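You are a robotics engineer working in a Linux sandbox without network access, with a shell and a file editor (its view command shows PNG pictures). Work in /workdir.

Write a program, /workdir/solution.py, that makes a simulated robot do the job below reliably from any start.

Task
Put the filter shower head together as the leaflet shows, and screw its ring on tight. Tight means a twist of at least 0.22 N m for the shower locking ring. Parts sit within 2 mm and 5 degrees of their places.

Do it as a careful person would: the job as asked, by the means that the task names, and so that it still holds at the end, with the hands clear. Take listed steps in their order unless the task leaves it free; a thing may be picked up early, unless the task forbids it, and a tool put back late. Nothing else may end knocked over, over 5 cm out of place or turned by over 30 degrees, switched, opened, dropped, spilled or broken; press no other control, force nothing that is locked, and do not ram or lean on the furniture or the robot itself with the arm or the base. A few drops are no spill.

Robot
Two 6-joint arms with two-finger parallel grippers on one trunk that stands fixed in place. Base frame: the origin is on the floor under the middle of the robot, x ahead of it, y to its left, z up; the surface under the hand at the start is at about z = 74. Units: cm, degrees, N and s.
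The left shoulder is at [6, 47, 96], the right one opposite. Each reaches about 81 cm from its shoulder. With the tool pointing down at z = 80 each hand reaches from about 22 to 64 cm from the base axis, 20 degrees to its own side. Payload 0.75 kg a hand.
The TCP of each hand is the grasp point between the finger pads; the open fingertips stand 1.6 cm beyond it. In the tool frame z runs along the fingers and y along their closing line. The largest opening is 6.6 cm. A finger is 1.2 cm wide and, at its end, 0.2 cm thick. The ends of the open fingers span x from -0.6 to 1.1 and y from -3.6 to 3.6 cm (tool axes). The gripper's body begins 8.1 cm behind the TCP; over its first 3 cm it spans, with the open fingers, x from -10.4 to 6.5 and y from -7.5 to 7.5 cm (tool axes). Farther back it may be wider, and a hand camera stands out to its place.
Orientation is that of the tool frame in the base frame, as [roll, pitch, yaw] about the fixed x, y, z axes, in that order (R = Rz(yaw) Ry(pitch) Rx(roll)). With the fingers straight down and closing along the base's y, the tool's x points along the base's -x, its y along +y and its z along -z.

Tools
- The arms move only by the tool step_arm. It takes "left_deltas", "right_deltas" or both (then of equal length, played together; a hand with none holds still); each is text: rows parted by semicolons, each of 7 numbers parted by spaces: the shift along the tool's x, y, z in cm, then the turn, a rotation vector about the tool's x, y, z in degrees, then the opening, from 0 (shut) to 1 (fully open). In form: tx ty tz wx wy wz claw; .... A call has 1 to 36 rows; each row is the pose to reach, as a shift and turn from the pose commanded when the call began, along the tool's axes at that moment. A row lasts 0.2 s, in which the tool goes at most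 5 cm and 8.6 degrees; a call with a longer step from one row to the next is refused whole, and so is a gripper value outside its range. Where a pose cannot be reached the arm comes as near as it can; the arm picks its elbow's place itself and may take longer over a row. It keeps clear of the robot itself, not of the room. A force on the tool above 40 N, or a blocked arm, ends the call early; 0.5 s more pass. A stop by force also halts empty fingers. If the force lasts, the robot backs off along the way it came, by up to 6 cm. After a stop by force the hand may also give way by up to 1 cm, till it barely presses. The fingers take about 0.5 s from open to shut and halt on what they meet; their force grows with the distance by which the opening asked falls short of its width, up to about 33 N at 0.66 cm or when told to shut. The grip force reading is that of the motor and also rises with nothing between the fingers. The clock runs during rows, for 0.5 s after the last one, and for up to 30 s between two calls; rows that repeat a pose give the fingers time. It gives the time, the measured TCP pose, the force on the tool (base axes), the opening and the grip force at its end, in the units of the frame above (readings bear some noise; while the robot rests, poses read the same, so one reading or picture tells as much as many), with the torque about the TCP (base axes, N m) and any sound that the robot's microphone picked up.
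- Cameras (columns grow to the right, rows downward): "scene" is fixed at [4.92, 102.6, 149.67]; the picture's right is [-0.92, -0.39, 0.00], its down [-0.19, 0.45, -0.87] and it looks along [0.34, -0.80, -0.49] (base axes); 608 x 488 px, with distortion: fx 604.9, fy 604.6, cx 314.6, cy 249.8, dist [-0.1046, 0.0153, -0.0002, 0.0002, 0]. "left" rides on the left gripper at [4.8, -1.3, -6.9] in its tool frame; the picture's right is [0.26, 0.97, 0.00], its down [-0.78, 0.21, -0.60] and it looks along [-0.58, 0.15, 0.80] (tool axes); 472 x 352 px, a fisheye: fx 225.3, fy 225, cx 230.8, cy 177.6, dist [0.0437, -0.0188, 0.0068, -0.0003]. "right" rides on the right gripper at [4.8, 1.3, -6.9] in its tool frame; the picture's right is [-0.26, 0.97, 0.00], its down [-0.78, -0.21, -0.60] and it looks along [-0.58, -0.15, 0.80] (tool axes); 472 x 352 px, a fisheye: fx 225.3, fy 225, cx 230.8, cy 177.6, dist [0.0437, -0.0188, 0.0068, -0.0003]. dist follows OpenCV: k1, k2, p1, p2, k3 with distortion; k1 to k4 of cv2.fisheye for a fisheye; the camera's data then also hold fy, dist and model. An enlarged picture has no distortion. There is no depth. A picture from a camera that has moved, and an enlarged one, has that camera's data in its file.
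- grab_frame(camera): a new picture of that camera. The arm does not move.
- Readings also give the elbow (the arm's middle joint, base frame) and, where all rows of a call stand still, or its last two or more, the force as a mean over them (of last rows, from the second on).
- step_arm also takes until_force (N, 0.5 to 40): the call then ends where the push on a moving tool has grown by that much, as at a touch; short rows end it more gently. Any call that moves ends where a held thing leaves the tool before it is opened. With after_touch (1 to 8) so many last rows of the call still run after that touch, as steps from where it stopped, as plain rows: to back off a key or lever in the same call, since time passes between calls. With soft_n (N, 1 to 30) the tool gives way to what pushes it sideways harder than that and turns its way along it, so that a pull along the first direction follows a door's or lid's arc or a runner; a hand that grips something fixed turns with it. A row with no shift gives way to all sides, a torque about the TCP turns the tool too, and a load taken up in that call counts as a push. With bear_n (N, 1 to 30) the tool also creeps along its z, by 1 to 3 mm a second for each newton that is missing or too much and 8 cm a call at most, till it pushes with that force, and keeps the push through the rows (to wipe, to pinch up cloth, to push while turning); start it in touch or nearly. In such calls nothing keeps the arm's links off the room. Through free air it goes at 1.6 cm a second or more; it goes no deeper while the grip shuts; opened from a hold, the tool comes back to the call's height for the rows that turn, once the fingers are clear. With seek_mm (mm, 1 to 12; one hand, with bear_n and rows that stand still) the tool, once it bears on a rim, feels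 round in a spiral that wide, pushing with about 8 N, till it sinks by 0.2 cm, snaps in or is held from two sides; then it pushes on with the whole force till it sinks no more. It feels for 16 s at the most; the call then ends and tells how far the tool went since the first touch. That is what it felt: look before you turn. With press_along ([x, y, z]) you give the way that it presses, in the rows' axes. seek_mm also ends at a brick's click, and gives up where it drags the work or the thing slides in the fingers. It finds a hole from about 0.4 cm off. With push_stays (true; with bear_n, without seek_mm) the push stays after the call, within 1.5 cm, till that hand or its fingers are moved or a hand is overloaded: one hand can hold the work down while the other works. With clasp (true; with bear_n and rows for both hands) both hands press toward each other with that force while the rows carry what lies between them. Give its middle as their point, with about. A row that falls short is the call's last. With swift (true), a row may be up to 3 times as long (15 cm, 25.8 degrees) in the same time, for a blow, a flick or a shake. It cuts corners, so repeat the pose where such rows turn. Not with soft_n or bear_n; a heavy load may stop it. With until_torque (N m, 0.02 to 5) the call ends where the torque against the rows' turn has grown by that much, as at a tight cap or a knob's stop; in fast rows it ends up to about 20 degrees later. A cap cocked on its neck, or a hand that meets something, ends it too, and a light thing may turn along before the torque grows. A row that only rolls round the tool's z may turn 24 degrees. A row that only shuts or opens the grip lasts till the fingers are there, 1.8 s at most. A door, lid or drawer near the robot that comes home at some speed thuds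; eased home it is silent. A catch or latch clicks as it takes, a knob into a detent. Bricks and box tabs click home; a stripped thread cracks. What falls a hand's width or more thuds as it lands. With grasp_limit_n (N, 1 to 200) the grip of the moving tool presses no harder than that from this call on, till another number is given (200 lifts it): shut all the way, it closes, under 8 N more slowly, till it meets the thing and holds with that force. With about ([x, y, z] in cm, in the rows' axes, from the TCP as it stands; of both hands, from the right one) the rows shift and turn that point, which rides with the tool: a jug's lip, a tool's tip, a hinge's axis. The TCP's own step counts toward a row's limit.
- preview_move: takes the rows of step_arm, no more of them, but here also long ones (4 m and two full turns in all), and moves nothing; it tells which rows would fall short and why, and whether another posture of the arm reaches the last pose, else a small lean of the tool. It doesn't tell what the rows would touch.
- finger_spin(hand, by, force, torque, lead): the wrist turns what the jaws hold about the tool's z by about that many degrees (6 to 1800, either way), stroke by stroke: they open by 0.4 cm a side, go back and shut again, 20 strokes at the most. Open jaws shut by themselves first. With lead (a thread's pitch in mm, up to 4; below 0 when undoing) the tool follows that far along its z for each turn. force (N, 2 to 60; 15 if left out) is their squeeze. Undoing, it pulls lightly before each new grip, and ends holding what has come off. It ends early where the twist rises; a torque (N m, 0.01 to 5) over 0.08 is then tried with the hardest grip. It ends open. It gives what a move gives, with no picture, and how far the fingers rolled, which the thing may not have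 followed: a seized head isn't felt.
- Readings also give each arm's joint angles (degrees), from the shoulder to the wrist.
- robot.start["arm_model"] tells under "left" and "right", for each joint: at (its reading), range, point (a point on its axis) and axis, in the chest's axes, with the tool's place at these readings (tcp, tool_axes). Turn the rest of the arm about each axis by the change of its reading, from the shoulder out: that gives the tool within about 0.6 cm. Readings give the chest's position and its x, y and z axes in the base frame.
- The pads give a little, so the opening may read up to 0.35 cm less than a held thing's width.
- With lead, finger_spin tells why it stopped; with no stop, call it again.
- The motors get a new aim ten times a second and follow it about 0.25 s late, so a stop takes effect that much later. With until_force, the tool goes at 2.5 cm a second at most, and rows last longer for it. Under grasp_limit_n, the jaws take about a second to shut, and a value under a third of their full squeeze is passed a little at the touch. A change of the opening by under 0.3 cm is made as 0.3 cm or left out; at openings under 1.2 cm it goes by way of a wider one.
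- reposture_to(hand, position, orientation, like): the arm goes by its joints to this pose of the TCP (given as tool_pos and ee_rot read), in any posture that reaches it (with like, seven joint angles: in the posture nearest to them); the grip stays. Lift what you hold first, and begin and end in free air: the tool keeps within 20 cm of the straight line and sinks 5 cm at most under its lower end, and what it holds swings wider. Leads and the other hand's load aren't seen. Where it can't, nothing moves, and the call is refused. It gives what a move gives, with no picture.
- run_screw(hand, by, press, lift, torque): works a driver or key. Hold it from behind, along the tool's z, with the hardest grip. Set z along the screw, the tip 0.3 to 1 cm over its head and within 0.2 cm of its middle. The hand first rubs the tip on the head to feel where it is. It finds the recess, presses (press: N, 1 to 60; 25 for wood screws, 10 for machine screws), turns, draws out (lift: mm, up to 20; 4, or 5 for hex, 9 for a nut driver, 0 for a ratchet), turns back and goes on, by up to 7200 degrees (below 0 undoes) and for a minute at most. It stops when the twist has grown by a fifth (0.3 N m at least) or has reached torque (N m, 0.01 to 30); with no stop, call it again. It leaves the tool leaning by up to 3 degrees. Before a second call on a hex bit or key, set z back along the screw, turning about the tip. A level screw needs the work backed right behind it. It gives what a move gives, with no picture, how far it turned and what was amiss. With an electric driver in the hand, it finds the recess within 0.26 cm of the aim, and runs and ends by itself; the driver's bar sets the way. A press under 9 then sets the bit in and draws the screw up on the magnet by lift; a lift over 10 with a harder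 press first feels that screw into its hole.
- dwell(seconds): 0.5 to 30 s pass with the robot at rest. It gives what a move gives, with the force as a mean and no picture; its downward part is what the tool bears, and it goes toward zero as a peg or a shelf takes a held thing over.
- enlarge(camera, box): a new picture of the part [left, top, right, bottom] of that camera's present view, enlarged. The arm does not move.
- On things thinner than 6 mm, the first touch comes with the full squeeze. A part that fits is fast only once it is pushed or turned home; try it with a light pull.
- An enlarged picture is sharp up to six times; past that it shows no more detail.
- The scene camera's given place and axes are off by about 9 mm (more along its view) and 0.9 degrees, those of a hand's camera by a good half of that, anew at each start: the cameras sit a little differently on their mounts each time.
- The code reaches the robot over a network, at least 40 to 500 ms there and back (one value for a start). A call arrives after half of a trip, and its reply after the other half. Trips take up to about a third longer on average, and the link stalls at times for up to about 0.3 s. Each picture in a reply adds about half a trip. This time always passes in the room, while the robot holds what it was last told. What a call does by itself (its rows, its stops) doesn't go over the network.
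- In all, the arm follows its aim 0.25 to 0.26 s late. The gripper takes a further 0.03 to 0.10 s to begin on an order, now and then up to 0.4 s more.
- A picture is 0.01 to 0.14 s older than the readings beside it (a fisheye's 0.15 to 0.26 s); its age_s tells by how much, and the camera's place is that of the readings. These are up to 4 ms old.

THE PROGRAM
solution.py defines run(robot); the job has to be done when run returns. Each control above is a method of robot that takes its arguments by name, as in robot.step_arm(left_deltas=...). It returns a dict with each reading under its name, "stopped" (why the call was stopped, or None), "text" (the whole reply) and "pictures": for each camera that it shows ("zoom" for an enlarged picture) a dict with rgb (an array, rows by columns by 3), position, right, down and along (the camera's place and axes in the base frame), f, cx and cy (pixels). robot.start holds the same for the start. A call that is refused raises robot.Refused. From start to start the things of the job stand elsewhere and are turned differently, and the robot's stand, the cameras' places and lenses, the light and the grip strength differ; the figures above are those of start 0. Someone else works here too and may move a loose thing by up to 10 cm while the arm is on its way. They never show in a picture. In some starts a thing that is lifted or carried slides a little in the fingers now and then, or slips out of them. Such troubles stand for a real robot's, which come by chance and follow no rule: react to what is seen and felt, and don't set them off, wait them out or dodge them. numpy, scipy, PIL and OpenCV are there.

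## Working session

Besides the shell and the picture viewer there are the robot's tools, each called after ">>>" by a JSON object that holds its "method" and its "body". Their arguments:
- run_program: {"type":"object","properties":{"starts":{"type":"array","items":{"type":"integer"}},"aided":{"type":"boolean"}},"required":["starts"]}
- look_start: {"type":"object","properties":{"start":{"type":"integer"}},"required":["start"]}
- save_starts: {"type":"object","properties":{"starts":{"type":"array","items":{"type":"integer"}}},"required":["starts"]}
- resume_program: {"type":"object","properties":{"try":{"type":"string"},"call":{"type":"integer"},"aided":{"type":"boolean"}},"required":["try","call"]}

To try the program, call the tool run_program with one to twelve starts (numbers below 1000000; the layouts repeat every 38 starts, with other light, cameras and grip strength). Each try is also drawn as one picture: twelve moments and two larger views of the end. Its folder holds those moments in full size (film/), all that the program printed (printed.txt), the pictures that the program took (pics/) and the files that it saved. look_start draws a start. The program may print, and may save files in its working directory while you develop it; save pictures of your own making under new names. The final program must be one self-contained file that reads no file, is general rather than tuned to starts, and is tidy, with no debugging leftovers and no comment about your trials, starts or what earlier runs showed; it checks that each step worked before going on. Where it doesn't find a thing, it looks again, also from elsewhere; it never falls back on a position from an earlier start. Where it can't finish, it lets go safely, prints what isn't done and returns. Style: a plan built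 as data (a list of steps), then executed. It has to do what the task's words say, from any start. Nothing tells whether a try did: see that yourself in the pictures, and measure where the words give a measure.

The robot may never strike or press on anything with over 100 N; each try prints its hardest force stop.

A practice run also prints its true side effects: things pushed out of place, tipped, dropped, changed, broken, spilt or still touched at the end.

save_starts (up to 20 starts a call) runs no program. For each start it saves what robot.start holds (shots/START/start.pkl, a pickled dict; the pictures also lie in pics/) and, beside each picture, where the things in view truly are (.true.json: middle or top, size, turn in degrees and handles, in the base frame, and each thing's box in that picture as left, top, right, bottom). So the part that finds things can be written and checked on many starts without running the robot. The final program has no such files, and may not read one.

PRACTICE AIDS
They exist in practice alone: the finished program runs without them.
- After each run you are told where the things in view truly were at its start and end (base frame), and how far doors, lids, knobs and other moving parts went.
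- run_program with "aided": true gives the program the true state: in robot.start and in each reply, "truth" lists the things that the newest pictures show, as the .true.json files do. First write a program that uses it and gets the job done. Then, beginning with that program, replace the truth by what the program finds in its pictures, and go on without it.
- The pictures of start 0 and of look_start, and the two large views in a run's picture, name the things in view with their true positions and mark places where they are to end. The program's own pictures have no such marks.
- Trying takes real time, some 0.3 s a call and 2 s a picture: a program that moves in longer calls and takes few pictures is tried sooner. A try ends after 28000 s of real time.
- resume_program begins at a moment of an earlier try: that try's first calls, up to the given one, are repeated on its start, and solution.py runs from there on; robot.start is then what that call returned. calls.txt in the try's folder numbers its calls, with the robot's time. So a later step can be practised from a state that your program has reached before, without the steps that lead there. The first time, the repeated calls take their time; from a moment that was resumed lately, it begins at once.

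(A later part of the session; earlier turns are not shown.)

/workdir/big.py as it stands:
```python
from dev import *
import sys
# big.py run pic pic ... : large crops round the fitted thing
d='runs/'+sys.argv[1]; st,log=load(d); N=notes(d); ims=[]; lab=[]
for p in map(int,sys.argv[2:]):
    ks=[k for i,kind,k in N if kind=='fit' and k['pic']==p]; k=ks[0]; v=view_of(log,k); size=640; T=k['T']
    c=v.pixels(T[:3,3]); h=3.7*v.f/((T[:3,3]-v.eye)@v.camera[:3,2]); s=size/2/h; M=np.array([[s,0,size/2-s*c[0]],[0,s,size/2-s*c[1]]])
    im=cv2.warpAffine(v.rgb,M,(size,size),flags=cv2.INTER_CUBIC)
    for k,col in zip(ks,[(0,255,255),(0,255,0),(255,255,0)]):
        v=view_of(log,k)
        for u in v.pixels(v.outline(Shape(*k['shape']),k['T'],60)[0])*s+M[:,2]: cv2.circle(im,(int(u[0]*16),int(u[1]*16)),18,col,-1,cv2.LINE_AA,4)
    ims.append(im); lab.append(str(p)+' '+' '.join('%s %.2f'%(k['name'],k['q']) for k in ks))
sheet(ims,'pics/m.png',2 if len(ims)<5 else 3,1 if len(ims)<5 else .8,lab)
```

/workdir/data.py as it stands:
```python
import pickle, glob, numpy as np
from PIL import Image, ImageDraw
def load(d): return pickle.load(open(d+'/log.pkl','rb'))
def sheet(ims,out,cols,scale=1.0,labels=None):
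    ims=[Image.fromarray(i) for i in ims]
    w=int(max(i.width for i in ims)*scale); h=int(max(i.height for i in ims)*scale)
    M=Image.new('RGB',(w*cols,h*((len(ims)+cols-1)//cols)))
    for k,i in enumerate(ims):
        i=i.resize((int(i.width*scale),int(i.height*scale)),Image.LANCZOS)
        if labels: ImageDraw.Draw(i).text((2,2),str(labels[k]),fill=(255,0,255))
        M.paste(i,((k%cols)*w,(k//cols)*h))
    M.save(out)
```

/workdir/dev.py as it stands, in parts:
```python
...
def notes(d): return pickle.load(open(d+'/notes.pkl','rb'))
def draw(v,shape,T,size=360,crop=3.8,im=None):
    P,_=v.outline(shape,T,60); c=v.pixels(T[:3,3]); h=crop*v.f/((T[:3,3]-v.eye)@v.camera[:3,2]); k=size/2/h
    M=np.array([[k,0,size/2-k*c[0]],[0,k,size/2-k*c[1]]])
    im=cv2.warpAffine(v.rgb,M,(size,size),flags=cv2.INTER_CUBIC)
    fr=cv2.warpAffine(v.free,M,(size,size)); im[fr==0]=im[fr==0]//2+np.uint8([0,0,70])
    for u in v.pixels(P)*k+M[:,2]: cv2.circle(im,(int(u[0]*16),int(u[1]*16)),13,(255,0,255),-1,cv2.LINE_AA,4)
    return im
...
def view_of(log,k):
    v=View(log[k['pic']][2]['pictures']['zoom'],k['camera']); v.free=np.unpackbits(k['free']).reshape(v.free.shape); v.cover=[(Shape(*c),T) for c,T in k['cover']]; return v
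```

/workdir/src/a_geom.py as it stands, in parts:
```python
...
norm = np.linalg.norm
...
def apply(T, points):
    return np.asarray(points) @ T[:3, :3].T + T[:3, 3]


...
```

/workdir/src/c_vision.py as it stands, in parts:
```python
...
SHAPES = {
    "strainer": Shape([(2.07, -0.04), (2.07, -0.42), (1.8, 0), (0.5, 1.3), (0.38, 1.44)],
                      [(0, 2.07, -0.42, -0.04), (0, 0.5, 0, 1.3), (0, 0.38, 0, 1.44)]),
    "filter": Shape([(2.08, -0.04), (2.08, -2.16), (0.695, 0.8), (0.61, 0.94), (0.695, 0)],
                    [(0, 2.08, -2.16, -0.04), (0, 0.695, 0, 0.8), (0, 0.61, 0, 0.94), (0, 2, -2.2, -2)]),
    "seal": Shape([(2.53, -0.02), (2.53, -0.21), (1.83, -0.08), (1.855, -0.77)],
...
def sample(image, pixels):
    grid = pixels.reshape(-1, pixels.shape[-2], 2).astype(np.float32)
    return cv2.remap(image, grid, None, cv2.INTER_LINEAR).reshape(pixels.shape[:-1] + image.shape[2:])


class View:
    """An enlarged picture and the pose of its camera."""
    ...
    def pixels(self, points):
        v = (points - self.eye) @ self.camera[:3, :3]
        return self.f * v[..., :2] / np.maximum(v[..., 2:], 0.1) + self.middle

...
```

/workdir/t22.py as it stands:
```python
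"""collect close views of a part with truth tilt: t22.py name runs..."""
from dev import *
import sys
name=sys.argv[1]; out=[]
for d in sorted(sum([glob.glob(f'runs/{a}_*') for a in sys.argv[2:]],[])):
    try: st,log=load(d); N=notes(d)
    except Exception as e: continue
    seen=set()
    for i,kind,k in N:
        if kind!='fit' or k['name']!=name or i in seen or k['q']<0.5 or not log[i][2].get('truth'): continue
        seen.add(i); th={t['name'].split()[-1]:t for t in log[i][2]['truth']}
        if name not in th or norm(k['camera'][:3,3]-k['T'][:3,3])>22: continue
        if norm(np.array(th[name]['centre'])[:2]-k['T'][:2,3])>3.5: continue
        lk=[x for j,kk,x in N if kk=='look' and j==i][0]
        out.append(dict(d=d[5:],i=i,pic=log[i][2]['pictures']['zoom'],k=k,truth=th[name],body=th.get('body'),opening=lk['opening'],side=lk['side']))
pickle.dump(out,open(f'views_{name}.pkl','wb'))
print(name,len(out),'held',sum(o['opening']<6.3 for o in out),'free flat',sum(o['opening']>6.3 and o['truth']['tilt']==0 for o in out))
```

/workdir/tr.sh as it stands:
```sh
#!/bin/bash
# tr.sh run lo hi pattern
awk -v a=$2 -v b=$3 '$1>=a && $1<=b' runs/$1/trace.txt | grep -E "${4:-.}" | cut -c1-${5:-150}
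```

```bash
cd /workdir; ./tr.sh 020_start5 0 420 'held|ALIGN|OPENED|SEAT|TROUBLE|choose|LIE|FOUND|PUTDOWN|DONE|fit|LOW|move|grip' 170 | awk '$1>=48' | head -70
```

```text
 48   84.8    fit strainer 0.6 [32.46 -0.3  82.83] [ 2.8 -4.6] moved [ 0.01 -0.   -0.11]
 48   84.8    held strainer [0.2  0.03 1.97] [-15.8   1. ]
 48   84.8    fit body 0.66 [32.49 -0.43 79.87] [ 0.1 -0.1] moved [-0.01 -0.02  0.01]
 48   84.8 ALIGN strainer [-0.12 -0.05  2.96] 5.39 bo[33.0, 6.4]/0/79.8/-102 st[31.3, -0.8]/1/84.4/169
 49   87.7       move l [32.3 -0.1 82.6] miss [-0.1   0.08  0.15] q [-60.  36.  84.  -5.  46.   3.] 
 50   89.2       move l [32.3 -0.1 82.5] miss [ 0.1  -0.22  0.02] q [-60.  36.  84.  -6.  47.   3.] 
 51   90.7       move l [32.3 -0.1 82.5] miss [ 0.    0.03 -0.03] q [-60.  36.  84.  -6.  46.   3.] 
 51   90.7 LOW [0.   0.03 0.1 ]
 52   90.7    fit strainer 0.56 [32.47 -0.46 80.56] [ 1.  -0.2] moved [ 0.   -0.   -0.03]
 52   90.7    held strainer [0.2  0.03 2.  ] [-16.    1.4]
 52   90.7    fit body 0.6 [32.46 -0.48 79.8 ] [ 0.1 -0. ] moved [-0.04 -0.05 -0.07]
 52   90.7 ALIGN strainer [-0.02  0.01  0.76] 1.06 bo[33.0, 6.4]/0/79.8/-102 st[31.3, -0.9]/5/82.5/166
 53   94.6       move l [32.3 -0.1 81.4] miss [-0.16  0.28 -0.57] q [-60.  36.  84.  -5.  44.   3.] [1.4, -1.6, 6.9]
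 54   97.2       move l [32.3 -0.1 80.1] miss [-0.49  0.67 -1.72] q [-60.  37.  84.  -5.  42.   2.] [-0.2, 0.6, 14.5]
 54   97.2 TROUBLE the strainer does not go in
 55   98.7    grip left 0.0 -> 0.9 16.8
 56  101.0       move l [32.4 -0.5 88. ] miss [0.06 0.05 0.08] q [-60.  31.  81.  -4.  52.   1.] 
 57  102.8       move l [32.3 -0.1 86.4] miss [-0.23  0.01 -0.46] q [-60.  32.  82.  -5.  51.   3.] 
 58  102.8    fit strainer 0.49 [32.81 -0.6  85.11] [-9.6 16.8] moved [ 0.06 -0.14  0.15]
 58  102.8    held strainer [0.01 0.03 1.87] [ 2.9 -0.8]
 58  102.8    fit body 0.74 [32.52 -0.84 79.84] [ 0.1 -0.2] moved [ 0.03 -0.42 -0.03]
 58  102.8 ALIGN strainer [-0.28  0.25  5.26] 19.69 bo[32.0, 6.2]/0/79.8/-94 st[31.5, -0.8]/22/87.7/173
 59  105.8       move l [32.6 -0.9 84.9] miss [0.06 0.21 0.1 ] q [-60.  49.  53.  -5.  82.   3.] 
 60  105.8    fit strainer 0.42 [32.02 -0.17 82.15] [ 0.5 -1.5] moved [-0.44  0.89 -0.82]
 60  105.8    held strainer [ 0.96 -0.    2.73] [ 1.3 -1.2]
 60  105.8    fit body 0.78 [32.57 -0.76 79.78] [ 0. -0.] moved [ 0.05  0.08 -0.06]
 60  105.8 ALIGN strainer [-0.51 -0.63  2.36] 1.62 bo[32.0, 6.2]/0/79.8/-94 st[31.2, -1.6]/2/84.6/171
 61  108.8       move l [33.  -1.7 83.3] miss [ 0.19 -0.02 -0.04] q [-60.  50.  54.  -5.  79.   4.] 
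 62  110.3       move l [33.  -1.7 83.3] miss [-0.17 -0.16  0.26] q [-60.  50.  54.  -5.  79.   4.] 
 63  111.8       move l [33.  -1.7 83.1] miss [0.01 0.02 0.03] q [-60.  50.  53.  -6.  79.   5.] 
 64  113.5       move l [33.  -1.7 83.3] miss [-0.04  0.17 -0.17] q [-60.  50.  53.  -5.  79.   4.] 
 65  114.9       move l [33.  -1.7 83.5] miss [-0.    0.16 -0.05] q [-60.  50.  53.  -5.  79.   4.] 
 66  116.4       move l [33.  -1.7 83.5] miss [ 0.06 -0.1  -0.03] q [-60.  50.  53.  -5.  80.   4.] 
 66  116.4 LOW [ 0.06 -0.1  -0.25]
 67  116.4    fit strainer 0.35 [31.95  0.01 81.13] [ 2.1 -0.6] moved [-0.57  0.64  0.27]
 67  116.4    held strainer [ 1.78 -0.3   2.49] [0.4 1. ]
 67  116.4    fit body 0.42 [32.64 -0.89 79.8 ] [-0.  0.] moved [ 0.07 -0.13  0.02]
 67  116.4 ALIGN strainer [-0.79 -0.81  1.32] 2.18 bo[32.0, 6.2]/0/79.8/-94 st[31.7, -2.0]/3/83.5/169
 68  120.6       move l [33.  -1.7 82.1] miss [ 0.13 -0.23 -0.1 ] q [-60.  51.  54.  -5.  79.   4.] [-2.7, 6.3, 3.4]
 69  122.9       move l [33.  -1.7 80.8] miss [-0.07  0.16 -1.15] q [-60.  51.  54.  -6.  77.   4.] [6.4, -10.1, 18.2]
 69  122.9 TROUBLE the strainer does not go in
 70  124.4    grip left 0.0 -> 0.9 15.8
 71  126.7       move l [33.1 -1.8 88. ] miss [ 0.02 -0.15  0.33] q [-60.  48.  50.  -6.  85.   4.] 
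 72  128.4       move l [33.  -1.7 87.1] miss [ 0.02 -0.07 -0.21] q [-60.  48.  50.  -5.  85.   4.] 
 73  128.4    fit strainer 0.33 [31.9  -0.03 84.12] [-1.  -1.1] moved [-0.66  0.66 -0.49]
 73  128.4    held strainer [ 1.81 -0.36  3.25] [ 0.5 -2.4]
 73  128.4    fit body 0.83 [32.59 -0.81 80.07] [ 0. -0.] moved [ 0.02 -0.05  0.29]
 73  128.4 ALIGN strainer [-0.67 -0.79  4.05] 1.54 bo[32.0, 6.1]/0/79.8/-94 st[31.7, -2.1]/4/87.2/170
 74  131.0       move l [33.7 -2.3 86.5] miss [-0.11  0.13 -0.3 ] q [-59.  51.  45.  -7.  86.   5.] 
 75  131.0    fit strainer 0.4 [32.25 -0.13 82.68] [18.5  7.5] moved [-0.46  0.81 -0.92]
 75  131.0    held strainer [ 2.72 -0.44  4.18] [ 0.4 17.8]
 75  131.0    fit body 0.44 [32.6  -0.79 79.77] [0.1 0. ] moved [ 0.    0.02 -0.3 ]
 75  131.0 ALIGN strainer [-0.6  -0.45  2.9 ] 20.41 bo[32.0, 6.1]/0/79.8/-94 st[32.6, -3.0]/5/86.7/170
 76  134.5       move l [39.4 -1.6 82.2] miss [ 0.14 -0.01  0.03] q [-61.  55.  48.  14.  75.   6.] 
 77  134.5    fit strainer 0.06 [39.45  1.11 77.72] [  7.4 -22.4] moved [ 0.04 -0.2  -0.37]
 77  134.5 TROUBLE the strainer does not show in the hand
 78  136.9    grip left 0.0 -> 0.9 16.4
 79  139.0       move l [39.2 -1.6 88. ] miss [ 0.1  -0.14  0.54] q [-61.  52.  44.  13.  83.   8.] 
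 80  141.1       move l [39.4 -1.6 82.2] miss [-0.19  0.18 -0.48] q [-61.  55.  47.  14.  76.   6.] 
 81  141.1    fit strainer 0.03 [40.14  1.41 78.09] [-0.1 -0.2] moved [ 0.39  0.32 -0.5 ]
 81  141.1 TROUBLE the strainer does not show in the hand
 82  143.5    grip left 0.0 -> 0.9 16.2
 83  145.6       move l [39.6 -1.8 88. ] miss [-0.04 -0.14  0.53] q [-60.  53.  42.  14.  83.   8.] 
 84  147.7       move l [39.4 -1.6 82.2] miss [ 0.11  0.24 -0.65] q [-61.  55.  47.  14.  76.   5.] 
 85  147.7    fit strainer 0.06 [38.9   0.74 78.84] [  6.9 -21. ] moved [-0.55 -0.3   0.08]
 85  147.7 TROUBLE the strainer does not show in the hand
 86  150.1    grip left 0.0 -> 0.9 16.4
 87  152.2       move l [39.3 -1.8 88. ] miss [ 0.13 -0.    0.57] q [-61.  53.  43.  14.  83.   8.] 
 88  154.3       move l [39.4 -1.6 82.2] miss [-0.1   0.11 -0.71] q [-61.  55.  47.  14.  76.   6.] 
 89  154.3    fit strainer 0.06 [39.32  0.95 78.84] [  6.3 -21.5] moved [-0.35 -0.21  0.02]
```

```bash
cd /workdir; ./tr.sh 020_start18 100 345 'held|ALIGN|OPENED|SEAT|TROUBLE|LOW|move.*\] *\[' 170 | head -150
```

```text
102  150.7 LOW [ 0.04 -0.06 -0.21]
103  150.7    held seal [ 0.38 -2.13  0.86] [ 0.7 -0.7]
103  150.7 ALIGN seal [-0.09 -0.06  1.4 ] 1.23 bo[31.5, 7.7]/0/79.8/-78 se[33.0, 0.4]/1/81.4/170
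104  153.8       move r [30.4  1.9 81. ] miss [ 0.02  0.01 -0.18] q [64. 50. 59. -2. 71. -1.] [-2.4, -4.7, 5.7]
105  153.8    held seal [ 0.38 -2.12  0.85] [ 0.5 -0.8]
107  155.7 OPENED bo[31.5, 7.7]/0/79.8/-78 se[33.1, 0.3]/0/80.1/169
108  157.1       move r [30.4  1.8 83.8] miss [0.06 0.12 0.65] q [64. 48. 58. -3. 74. -1.] [0.2, 0.3, -6.8]
111  159.9 SEAT seal True
124  178.4       move r [30.1  2.1 84. ] miss [0.09 0.11 0.49] q [64. 47. 60. -3. 72. -1.] [0.2, 0.9, -7.3]
126  180.4    held seal [ 0.35 -2.16  1.48] [-0.1 -2. ]
126  180.4 ALIGN seal [-0.03  0.09  4.93] 1.78 bo[31.2, 8.0]/0/79.8/-78 se[32.8, 0.6]/2/84.9/165
128  182.3    held seal [ 0.35 -2.16  1.48] [-0. -2.]
128  182.3 ALIGN seal [ 0.06 -0.13  3.46] 0.06 bo[31.2, 8.0]/0/79.8/-78 se[32.6, 0.5]/1/83.4/169
132  188.5 LOW [0.04 0.04 0.14]
133  188.5    held seal [ 0.37 -2.13  1.4 ] [-0.6 -2.6]
133  188.5 ALIGN seal [ 0.03 -0.09  1.09] 0.5 bo[31.2, 8.0]/0/79.8/-78 se[32.7, 0.5]/1/81.0/164
134  191.2       move r [30.   2.1 81.4] miss [-0.12 -0.08 -0.18] q [65. 49. 60. -5. 70.  2.] [-7.7, -14.9, 2.8]
135  191.2    held seal [ 0.38 -2.12  1.37] [-0.5 -2.7]
137  193.0 OPENED bo[31.2, 8.0]/0/79.8/-78 se[32.8, 0.6]/0/80.1/163
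138  194.4       move r [30.2  2.2 84.6] miss [-0.11 -0.03  0.42] q [65. 48. 57. -5. 74.  2.] [-0.1, 0.5, -6.6]
141  197.1 SEAT seal True
149  209.8       move r [30.1  2.1 83.4] miss [-0.    0.01  0.42] q [64. 48. 59. -2. 72. -0.] [-1.1, -0.4, -7.0]
151  211.2    held seal [ 0.32 -2.15  0.86] [0.5 1.7]
151  211.2 ALIGN seal [0.11 0.08 4.54] 1.72 bo[31.2, 8.0]/0/79.8/-78 se[32.8, 0.4]/2/84.6/159
153  213.2    held seal [ 0.32 -2.14  0.84] [0.4 1.6]
153  213.2 ALIGN seal [-0.04  0.    3.92] 0.17 bo[31.2, 8.0]/0/79.8/-78 se[32.8, 0.5]/1/83.9/165
154  215.6 LOW [ 0.03 -0.03  0.01]
155  215.6    held seal [ 0.34 -2.12  0.82] [0.1 1.3]
155  215.6 ALIGN seal [-0.04 -0.07  1.17] 0.52 bo[31.2, 8.0]/0/79.8/-78 se[32.7, 0.6]/1/81.1/153
156  218.3       move r [30.3  2.3 81. ] miss [-0.08  0.04 -0.38] q [63. 50. 59. -1. 70.  6.] [-4.8, -9.7, 7.8]
157  218.3    held seal [ 0.34 -2.12  0.82] [-0.   1.1]
157  218.3 TROUBLE the seal catches on an edge
161  223.4    held seal [ 0.33 -2.14  0.87] [0.3 1.1]
161  223.4 ALIGN seal [-0.09  0.12  5.  ] 0.61 bo[31.2, 8.0]/0/79.8/-78 se[32.9, 0.5]/0/84.9/153
163  225.4    held seal [ 0.33 -2.15  0.87] [0.5 1. ]
163  225.4 ALIGN seal [-0.04 -0.19  3.85] 0.19 bo[31.2, 8.0]/0/79.8/-78 se[32.6, 0.6]/1/83.8/159
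168  233.0 LOW [ 0.03 -0.02 -0.07]
169  233.0    held seal [ 0.34 -2.13  0.85] [-0.1  0.6]
169  233.0 ALIGN seal [-0.01 -0.09  1.28] 0.69 bo[31.2, 8.0]/0/79.8/-78 se[32.7, 0.6]/1/81.3/158
170  235.9       move r [30.2  2.1 81. ] miss [-0.02 -0.16 -0.35] q [64. 49. 60. -1. 70.  0.] [0.4, 2.4, 2.9]
171  235.9    held seal [ 0.35 -2.11  0.83] [-0.4  0.6]
171  235.9 TROUBLE the seal catches on an edge
175  241.0    held seal [ 0.33 -2.15  0.89] [0.4 0.5]
175  241.0 ALIGN seal [-0.02  0.18  5.24] 0.97 bo[31.2, 8.0]/0/79.8/-78 se[32.9, 0.4]/0/85.1/158
177  242.9    held seal [ 0.33 -2.14  0.89] [0.4 0.5]
177  242.9 ALIGN seal [-0.05 -0.07  3.72] 0.46 bo[31.2, 8.0]/0/79.8/-78 se[32.7, 0.6]/1/83.7/157
183  251.9 LOW [-0.05 -0.1  -0.29]
184  251.9    held seal [ 0.33 -2.13  0.87] [0.  0.1]
184  251.9 ALIGN seal [-0.06 -0.03  1.45] 0.88 bo[31.2, 8.0]/0/79.8/-78 se[32.8, 0.6]/1/81.4/154
185  255.0       move r [30.2  2.2 81. ] miss [ 0.02 -0.04 -0.23] q [64. 50. 60. -2. 70.  4.] [2.0, 3.0, 5.6]
186  255.0    held seal [ 0.34 -2.12  0.85] [-0.3  0. ]
188  256.9 OPENED bo[31.2, 8.0]/0/79.8/-78 se[32.8, 0.6]/0/80.1/156
189  258.2       move r [30.2  2.2 84.1] miss [0.13 0.12 0.45] q [64. 48. 58. -2. 74.  4.] [-0.7, -0.5, -6.7]
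192  260.9 SEAT seal True
200  274.3       move r [ 37.7 -27.8  79.2] miss [-0.09 -0.03 -0.04] q [ 32.  23. 115.  -3.  40.  -1.] [-1.0, -0.2, -7.8]
202  277.9    held plate [0.17 0.01 1.83] [0.5 0.9]
202  277.9 ALIGN plate [0.02 0.29 5.21] 1.26 bo[31.2, 8.0]/0/79.8/-78 pl[33.0, 0.4]/0/86.0/-89
204  279.9    held plate [0.18 0.01 1.83] [0.5 1.2]
204  279.9 ALIGN plate [ 0.09 -0.07  3.73] 0.72 bo[31.2, 8.0]/0/79.8/-78 pl[32.7, 0.6]/1/84.5/-96
210  288.6 LOW [0.04 0.01 0.16]
211  288.6    held plate [0.18 0.01 1.82] [0.5 0.7]
211  288.6 ALIGN plate [ 0.09 -0.08  1.3 ] 0.65 bo[31.2, 8.0]/0/79.8/-78 pl[32.7, 0.6]/2/82.0/-86
212  291.2       move r [31.9  0.9 82. ] miss [-0.06  0.04 -0.52] q [61. 48. 60. -1. 71. -3.] [-7.6, -12.6, 4.5]
213  291.2    held plate [0.18 0.01 1.82] [0.6 1. ]
213  291.2 TROUBLE the plate catches on an edge
217  296.2    held plate [0.17 0.   1.82] [0.8 1.5]
217  296.2 ALIGN plate [ 0.09 -0.1   5.1 ] 0.35 bo[31.2, 8.0]/0/79.8/-78 pl[32.7, 0.5]/1/85.9/-86
219  298.5    held plate [0.17 0.   1.81] [0.8 1.3]
219  298.5 ALIGN plate [ 0.03 -0.07  3.86] 0.09 bo[31.2, 8.0]/0/79.8/-78 pl[32.8, 0.5]/1/84.8/-94
222  303.5 LOW [0.05 0.03 0.1 ]
223  303.5    held plate [0.17 0.   1.81] [0.9 1.2]
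223  303.5 ALIGN plate [ 0.08 -0.01  1.59] 0.22 bo[31.2, 8.0]/0/79.8/-78 pl[32.8, 0.5]/1/82.3/-87
224  306.3       move r [32.   0.9 82.3] miss [-0.13 -0.06 -0.26] q [61. 48. 60. -1. 72. -2.] [0.4, 1.0, 6.0]
225  306.3    held plate [0.17 0.   1.8 ] [1.1 1.2]
227  308.1 OPENED bo[31.2, 8.0]/0/79.8/-78 pl[32.8, 0.5]/0/81.5/-86
228  309.6       move r [32.1  0.9 85.4] miss [-0.01 -0.07  0.1 ] q [61. 46. 57. -1. 76. -1.] [0.0, 0.5, -6.6]
231  312.2 SEAT plate True
239  324.1       move r [31.9  1.  84.9] miss [0.1  0.14 0.38] q [62. 46. 60. -3. 73.  0.] [0.1, 0.4, -6.9]
241  325.5    held plate [0.32 0.01 1.94] [0.7 1. ]
241  325.5 ALIGN plate [0.2  0.01 5.27] 0.86 bo[31.2, 8.0]/0/79.8/-78 pl[32.7, 0.4]/1/85.9/-86
243  327.6    held plate [0.32 0.01 1.93] [0.6 0.4]
243  327.6 ALIGN plate [ 0.02 -0.06  3.75] 0.52 bo[31.2, 8.0]/0/79.8/-78 pl[32.8, 0.6]/1/84.4/-90
247  333.5 LOW [0.01 0.06 0.08]
248  333.5    held plate [0.32 0.01 1.93] [0.6 0.5]
248  333.5 ALIGN plate [0.08 0.06 1.35] 0.43 bo[31.2, 8.0]/0/79.8/-78 pl[32.8, 0.5]/1/82.0/-86
249  336.3       move r [32.   1.  82.1] miss [-0.2  -0.19 -0.54] q [61. 48. 59. -2. 71. -0.] [3.9, 6.6, 10.4]
250  336.3    held plate [0.28 0.01 1.93] [4.4 0.3]
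250  336.3 TROUBLE the plate catches on an edge
254  341.2    held plate [0.28 0.01 1.92] [4.5 0.5]
254  341.2 ALIGN plate [-0.02  0.23  5.52] 0.81 bo[31.3, 8.0]/0/79.8/-78 pl[33.1, 0.5]/0/86.4/-87
256  343.2    held plate [0.28 0.01 1.92] [4.6 0.5]
256  343.2 ALIGN plate [ 0.09 -0.01  3.53] 0.3 bo[31.3, 8.0]/0/79.8/-78 pl[32.8, 0.5]/1/84.4/-85
261  350.5 LOW [0.05 0.   0.19]
262  350.5    held plate [0.28 0.01 1.93] [4.6 0.5]
262  350.5 ALIGN plate [ 0.02 -0.06  1.29] 0.24 bo[31.3, 8.0]/0/79.8/-78 pl[32.8, 0.6]/1/82.1/-83
263  353.1       move r [32.1  1.2 82.3] miss [-0.11 -0.06 -0.28] q [62. 52. 52. -2. 79. -4.] [5.0, 10.1, 10.2]
264  353.1    held plate [0.23 0.02 1.9 ] [ 8.8 -0.6]
264  353.1 TROUBLE the plate catches on an edge
268  359.3    held plate [0.23 0.01 1.92] [ 8.9 -0.5]
268  359.3 ALIGN plate [-0.09 -0.07  5.7 ] 0.77 bo[31.3, 8.0]/0/79.8/-78 pl[32.8, 0.7]/1/86.4/-142
270  361.3    held plate [0.23 0.01 1.91] [ 8.9 -0.6]
270  361.3 ALIGN plate [-0.1   0.03  4.14] 0.22 bo[31.3, 8.0]/0/79.8/-78 pl[32.9, 0.7]/1/84.8/-144
271  364.0 LOW [0.05 0.01 0.12]
272  364.0    held plate [0.22 0.01 1.92] [ 9.  -0.7]
272  364.0 ALIGN plate [ 0.   -0.09  1.21] 0.26 bo[31.3, 8.0]/0/79.8/-78 pl[32.8, 0.6]/1/82.0/-150
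273  366.6       move r [32.4  0.9 82.1] miss [-0.08  0.11 -0.27] q [58. 52. 53.  5. 78. 60.] [-5.7, -8.8, 7.7]
274  366.6    held plate [0.22 0.01 1.91] [ 9.5 -0.4]
276  368.4 OPENED bo[31.3, 8.0]/0/79.8/-78 pl[32.9, 0.5]/0/81.5/-151
277  369.8       move r [32.4  0.7 85. ] miss [-0.11  0.12  0.52] q [58. 51. 50.  5. 83. 60.] [-0.9, 0.7, -6.8]
280  372.7 SEAT plate True
289  389.8       move l [32.2  0.3 85.1] miss [ 0.16 -0.18  0.6 ] q [-61.  44.  64.   3.  71.  -9.] [-0.6, 2.3, -9.5]
291  391.2    held plate [ 0.2  -0.01  1.59] [ 0.5 -0.4]
291  391.2 ALIGN plate [-0.5  -0.37  4.42] 0.58 bo[31.3, 8.0]/0/79.8/-78 pl[32.6, 1.1]/2/85.0/-151
293  393.1    held plate [ 0.2  -0.01  1.58] [ 0.6 -0.1]
293  393.1 ALIGN plate [ 0.05 -0.14  3.86] 0.49 bo[31.3, 8.0]/0/79.8/-78 pl[32.7, 0.5]/1/84.4/-151
298  400.6 LOW [-0.03  0.04 -0.1 ]
299  400.6    held plate [ 0.2  -0.01  1.58] [ 1.  -0.3]
299  400.6 ALIGN plate [0.   0.04 1.11] 1.35 bo[31.2, 8.0]/0/79.8/-78 pl[32.9, 0.5]/1/82.1/-155
300  403.5       move l [32.1  0.2 82.2] miss [ 0.03  0.03 -0.44] q [-61.  46.  64.   3.  70.  -4.] [-5.2, 8.0, 7.2]
301  403.5    held plate [ 0.19 -0.01  1.57] [ 1.2 -0. ]
301  403.5 TROUBLE the plate catches on an edge
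305  408.3    held plate [ 0.19 -0.01  1.57] [ 1.5 -0. ]
305  408.3 ALIGN plate [0.15 0.17 5.71] 0.85 bo[31.2, 8.0]/0/79.8/-78 pl[32.9, 0.4]/1/86.3/-155
307  410.2    held plate [ 0.19 -0.01  1.58] [ 1.5 -0.2]
307  410.2 ALIGN plate [ 0.04 -0.02  3.82] 0.41 bo[31.2, 8.0]/0/79.8/-78 pl[32.8, 0.5]/1/84.4/-153
309  414.0 LOW [ 0.   -0.03  0.24]
310  414.0    held plate [ 0.19 -0.01  1.58] [ 1.6 -0.3]
310  414.0 ALIGN plate [-0.1  -0.03  0.97] 0.04 bo[31.2, 8.0]/0/79.8/-78 pl[32.8, 0.6]/1/81.7/-153
311  416.6       move l [32.1  0.2 82.2] miss [-0.01 -0.   -0.48] q [-61.  47.  62.   3.  72.  -6.] [-1.8, 4.3, 7.7]
312  416.6    held plate [ 0.19 -0.    1.58] [ 1.9 -0. ]
312  416.6 TROUBLE the plate catches on an edge
316  421.5    held plate [ 0.18 -0.01  1.58] [ 2.6 -0.1]
316  421.5 ALIGN plate [0.31 0.04 5.17] 1.02 bo[31.1, 8.1]/0/79.8/-78 pl[32.8, 0.4]/0/85.9/-153
318  423.5    held plate [ 0.18 -0.01  1.58] [2.8 0. ]
318  423.5 ALIGN plate [-0.05 -0.08  3.42] 0.15 bo[31.1, 8.1]/0/79.8/-78 pl[32.6, 0.7]/1/84.4/-163
322  429.4 LOW [ 0.04 -0.04  0.1 ]
323  429.4    held plate [ 0.18 -0.01  1.58] [2.8 0. ]
323  429.4 ALIGN plate [-0.17 -0.03  1.6 ] 0.08 bo[31.1, 8.1]/0/79.8/-78 pl[32.7, 0.7]/2/82.3/-163
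324  432.1       move l [32.   0.3 82.6] miss [-0.06  0.01 -0.08] q [-62.  48.  60.   3.  74.   4.] [-6.0, 10.9, 4.9]
325  432.1    held plate [ 0.18 -0.01  1.59] [ 2.9 -0.2]
327  433.7 OPENED bo[31.1, 8.1]/0/79.8/-78 pl[32.7, 0.7]/0/81.5/-163
328  435.2       move l [32.1  0.3 85.7] miss [-0.05  0.05  0.  ] q [-62.  46.  58.   3.  78.   4.] [-0.4, 0.0, -8.2]
331  437.9 SEAT plate True
340  454.3       move r [ 34.2 -10.   79.9] miss [-0.06  0.09  0.32] q [53. 36. 90. -3. 53.  6.] [-0.5, 0.7, -8.1]
342  456.9    held ring [0.04 0.   0.18] [-0.5 -0.3]
342  456.9 ALIGN ring [0.46 0.21 7.37] 0.59 bo[31.1, 8.1]/0/79.8/-78 ri[33.0, 0.3]/0/87.4/-77
344  458.9    held ring [ 0.04 -0.    0.18] [-0.5 -0.4]
344  458.9 ALIGN ring [ 0.01 -0.02  5.15] 0.25 bo[31.1, 8.1]/0/79.8/-78 ri[32.7, 0.7]/0/85.1/-76
```

```bash
cd /workdir; python3 big.py 020_start5 46 48 52 58 60 67; ./tr.sh 020_start5 30 48 'held|ALIGN|choose|fit|calib|grip' 170; ./tr.sh 020_start7 50 110 'held|ALIGN|OPENED|SEAT|TROUBLE|LOW|choose|move.*\] *\[' 170
```

```text
 34   60.3    fit body 0.75 [32.58 -0.22 79.68] [-0.1 -0.4] moved [-0.09  0.13 -0.12]
 35   60.3 choose strainer left (315, 10)
 37   65.0    fit strainer 0.69 [52.16  8.45 75.4 ] [-0.1 -0.3] moved [-0.53 -0.74 -0.02]
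 37   65.0 choose strainer left (315, 10)
 39   68.1    fit strainer 0.68 [52.11  8.39 75.45] [-0.1 -0.6] moved [-0.04 -0.05  0.06]
 39   68.1    calib left [-0.7   0.35 -0.28  4.35 -1.42  3.29] [52.28  8.52 75.59] [-0.1 -0.1]
 43   76.3    grip left 0.0 -> 0.9 19.8
 46   81.9    fit strainer 0.58 [32.82 -0.12 83.98] [-0.2 -0.2] moved [ 0.2  -0.08 -0.08]
 46   81.9    held strainer [0.19 0.02 1.86] [-10.5   0.4]
 46   81.9    fit body 0.67 [32.51 -0.41 79.86] [ 0.  -0.2] moved [-0.07 -0.19  0.18]
 46   81.9 ALIGN strainer [-0.3   0.3   4.12] 0.3 bo[33.0, 6.4]/0/79.8/-102 st[31.6, -0.6]/0/85.5/162
 48   84.8    fit strainer 0.6 [32.46 -0.3  82.83] [ 2.8 -4.6] moved [ 0.01 -0.   -0.11]
 48   84.8    held strainer [0.2  0.03 1.97] [-15.8   1. ]
 48   84.8    fit body 0.66 [32.49 -0.43 79.87] [ 0.1 -0.1] moved [-0.01 -0.02  0.01]
 48   84.8 ALIGN strainer [-0.12 -0.05  2.96] 5.39 bo[33.0, 6.4]/0/79.8/-102 st[31.3, -0.8]/1/84.4/169
 50   51.2    held ring [-0.07 -0.02  0.57] [-10.   -0.3]
 51   53.8       move r [47.2 -1.5 77.7] miss [ 0.05 -0.27 -0.21] q [48. 61. 44.  1. 65.  5.] [5.6, 5.3, 8.1]
 53   56.4       move r [47.1 -1.3 80.6] miss [0.31 0.05 0.85] q [48. 59. 44.  1. 68.  5.] [0.6, 1.2, -6.4]
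 54   58.0 choose body left (0, 0)
 58   64.4 choose body left (0, 0)
 65   76.2       move l [44.7 15.  79.1] miss [ 0.25 -0.19  0.7 ] q [-40.  42.  80.   1.  59.  26.] [3.0, -3.8, -9.9]
 67   83.0       move l [36.4  2.4 77.3] miss [0.14 0.03 0.04] q [-56.  50.  65.   1.  64.  26.] [1.2, -1.4, 2.7]
 69   84.4 OPENED bo[36.3, 5.2]/0/79.8/-81
 70   85.8       move l [36.2  2.2 80.2] miss [ 0.17 -0.13  0.46] q [-56.  47.  65.   1.  67.  26.] [0.2, 1.9, -7.3]
 74   89.2 choose strainer right (120, 0)
 77   98.0 choose strainer right (105, 0)
 84  108.4       move r [30.7 -8.  79.6] miss [-0.05  0.28  0.31] q [ 69.  32. 103. -39.  44.  -4.] [-0.2, -0.5, -7.3]
 86  112.0    held strainer [ 0.23 -0.01  1.89] [0.3 1.8]
 86  112.0 ALIGN strainer [ 0.19 -0.5   3.21] 1.74 bo[36.3, 5.2]/0/79.8/-81 st[37.0, -2.6]/1/84.6/65
 88  114.1    held strainer [ 0.29 -0.02  1.79] [ 0.6 -0.5]
 88  114.1 ALIGN strainer [ 0.02 -0.01  3.36] 2.18 bo[36.3, 5.2]/0/79.8/-81 st[37.5, -2.4]/2/84.6/63
 91  119.0 LOW [ 0.   -0.    0.24]
 92  119.0    held strainer [ 0.28 -0.02  1.81] [0.5 0. ]
 92  119.0 ALIGN strainer [ 0.   -0.03  0.62] 0.55 bo[36.3, 5.2]/0/79.8/-81 st[37.5, -2.3]/1/81.8/72
 93  121.9       move r [38.2 -2.5 81.4] miss [-0.23 -0.15 -0.74] q [54. 49. 58.  1. 73. -6.] [-0.3, -1.6, 8.2]
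 93  121.9 TROUBLE the strainer does not go in
 97  126.3    held strainer [0.17 0.01 1.92] [ 3.  -0.5]
 97  126.3 ALIGN strainer [-0.35  0.19  5.23] 3.29 bo[36.3, 5.2]/0/79.8/-81 st[37.6, -2.1]/3/86.6/73
 99  128.4    held strainer [0.21 0.01 1.88] [ 2.6 -0. ]
 99  128.4 ALIGN strainer [-0.07  0.12  3.27] 0.85 bo[36.3, 5.2]/0/79.8/-81 st[37.5, -2.4]/1/84.6/61
105  137.4 LOW [0.04 0.01 0.16]
106  137.4    held strainer [0.95 0.02 1.66] [-15.   11.2]
106  137.4 ALIGN strainer [ 0.64 -0.62  0.98] 21.22 bo[36.3, 5.2]/0/79.8/-81 st[37.3, -2.5]/0/82.0/58
107  140.3       move r [38.2 -2.6 81.5] miss [-0.09 -0.08 -0.33] q [54. 51. 56.  2. 76.  8.] [0.7, 1.1, 3.7]
108  142.4       move r [38.2 -2.6 80.2] miss [-0.17 -0.12 -0.27] q [54. 52. 57.  2. 74.  8.] [1.8, 0.9, 4.3]
110  143.8 OPENED bo[36.3, 5.2]/0/79.8/-81 st[37.6, -2.4]/0/77.7/58
```

View /workdir/pics/m.png

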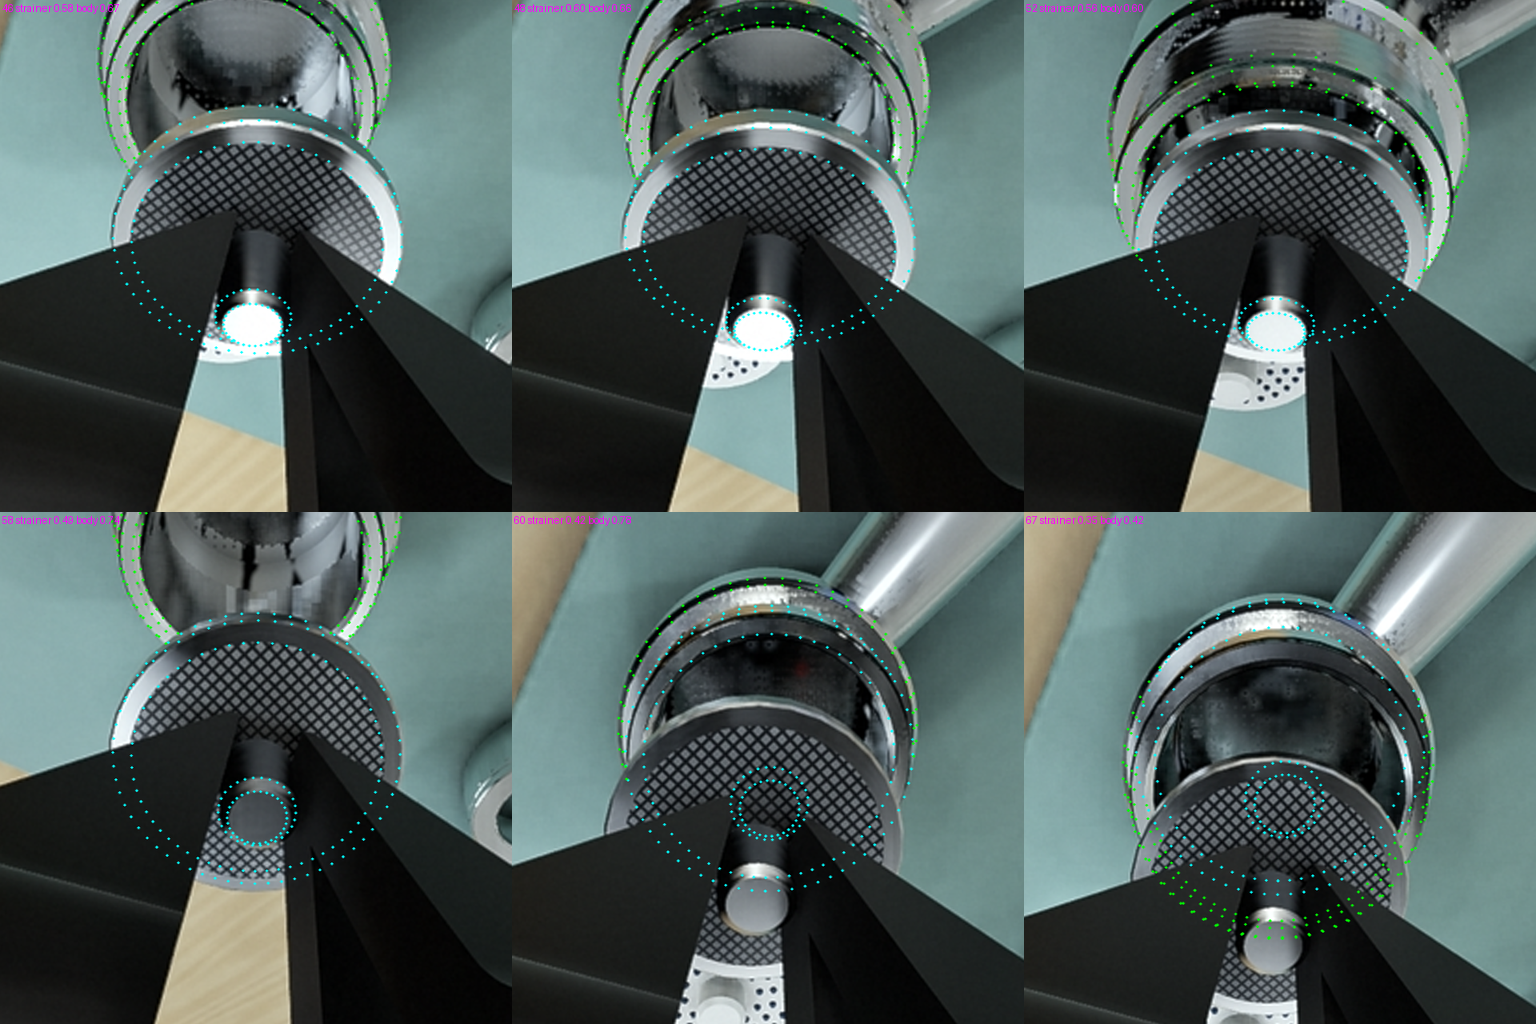

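```bash
cd /workdir; python3 - <<'E'
from dev import *
st,log=load('runs/020_start5'); N=notes('runs/020_start5'); ims=[]
for p in (46,58):
    k=[k for i,kind,k in N if kind=='fit' and k['pic']==p][0]; v=view_of(log,k); ims.append(draw(v,SHAPES['strainer'],k['T'],600,3))
st,log=load('runs/020_start18'); N=notes('runs/020_start18')
k=[k for i,kind,k in N if kind=='fit' and k['pic']==211][0]; v=view_of(log,k); ims.append(draw(v,SHAPES['plate'],k['T'],600,3)); print(v.rgb.shape,v.f)
k=[k for i,kind,k in N if kind=='fit' and k['name']=='filter' and k['tool'] is not None and norm(k['tool'][:3,3]-k['T'][:3,3])<2.5][0]; v=view_of(log,k); ims.append(draw(v,SHAPES['filter'],k['T'],600,3))
sheet(ims,'pics/m.png',2,1)
E
(python3 t22.py strainer 014 015 019 020; python3 t22.py plate 014 019 020) & (python3 t22.py filter 014 015 019 020;  python3 t22.py seal 019 020; python3 t22.py ring 016 019 020); wait
```

```text
(472, 472, 3) 375.3
filter 49 held 25 free flat 24
strainer 54 held 28 free flat 22
seal 234 held 143 free flat 59
plate 160 held 112 free flat 46
ring 75 held 29 free flat 46
```

View /workdir/pics/m.png

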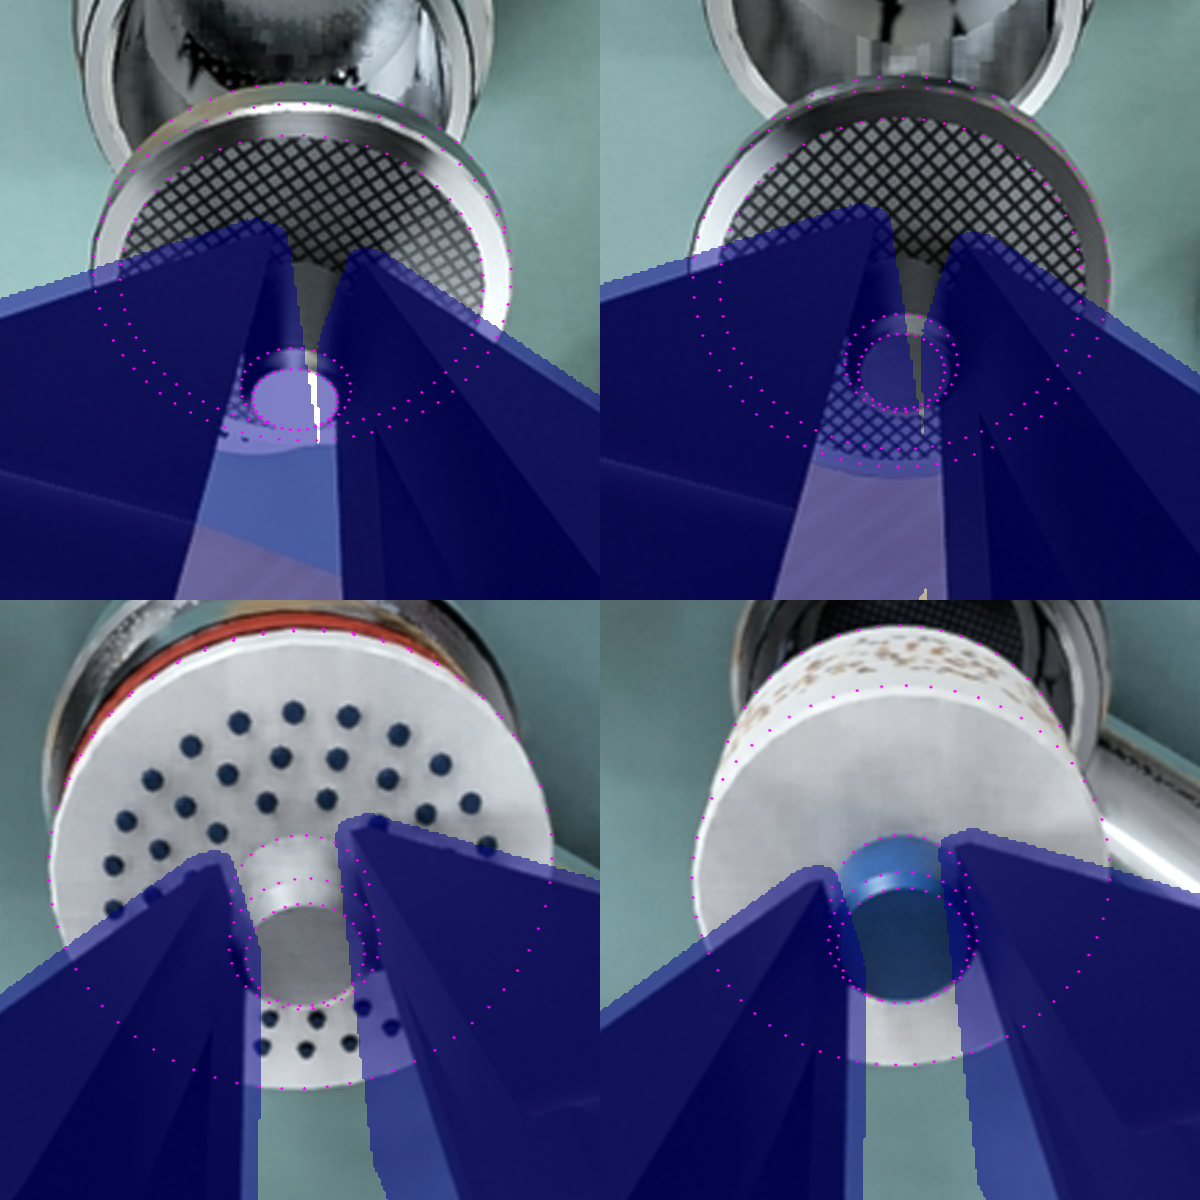

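```bash
cd /workdir; cat > t30.py <<'E'
from dev import *
V=[o for n in ('plate','seal','strainer','filter') for o in pickle.load(open(f'views_{n}.pkl','rb')) if o['opening']<3 and o['k']['tool'] is not None and o['d'][:3]=='020']
V=V[::4]; print(len(V))
# map of edge response for the far inner edge of each finger, as (x,y offset) at given z
ims=[]
for z in (1.3,0.6,0,-0.8,-1.6):
    X,Y=np.meshgrid(np.arange(-2,0.6,.02),np.arange(-.3,1.2,.02),indexing='ij'); M=0*X
    for o in V:
        k=o['k']; v=o.setdefault('v',None) or View(o['pic'],k['camera']); o['v']=v
        L=np.log(v.lab[...,0].clip(0)+10)
        for side in (-1,1):
            P=np.dstack([X,(Y+o['opening']/2)*side,0*X+z]); Q=P-np.array([0.03,0.05*side,0]); R=P+np.array([0.03,0.05*side,0])
            M+=np.clip(sample(L,v.pixels(apply(k['tool'],Q)))-sample(L,v.pixels(apply(k['tool'],R))),-.5,.8)
    i,j=np.unravel_index(M.argmax(),M.shape); print(z,X[i,j].round(2),Y[i,j].round(2),(M.max()/len(V)/2).round(2))
    ims.append(cv2.resize(cv2.applyColorMap((M.clip(0)/M.max()*255).astype(np.uint8),cv2.COLORMAP_VIRIDIS)[...,::-1],(225,390)))
sheet(ims,'pics/m.png',5,1)
E
python3 t30.py
```

```text
41
1.3 -0.48 0.06 0.51
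0.6 -0.5 0.1 0.71
0 -0.6 0.14 0.78
-0.8 -0.74 0.22 0.79
-1.6 -1.36 0.34 0.75
```

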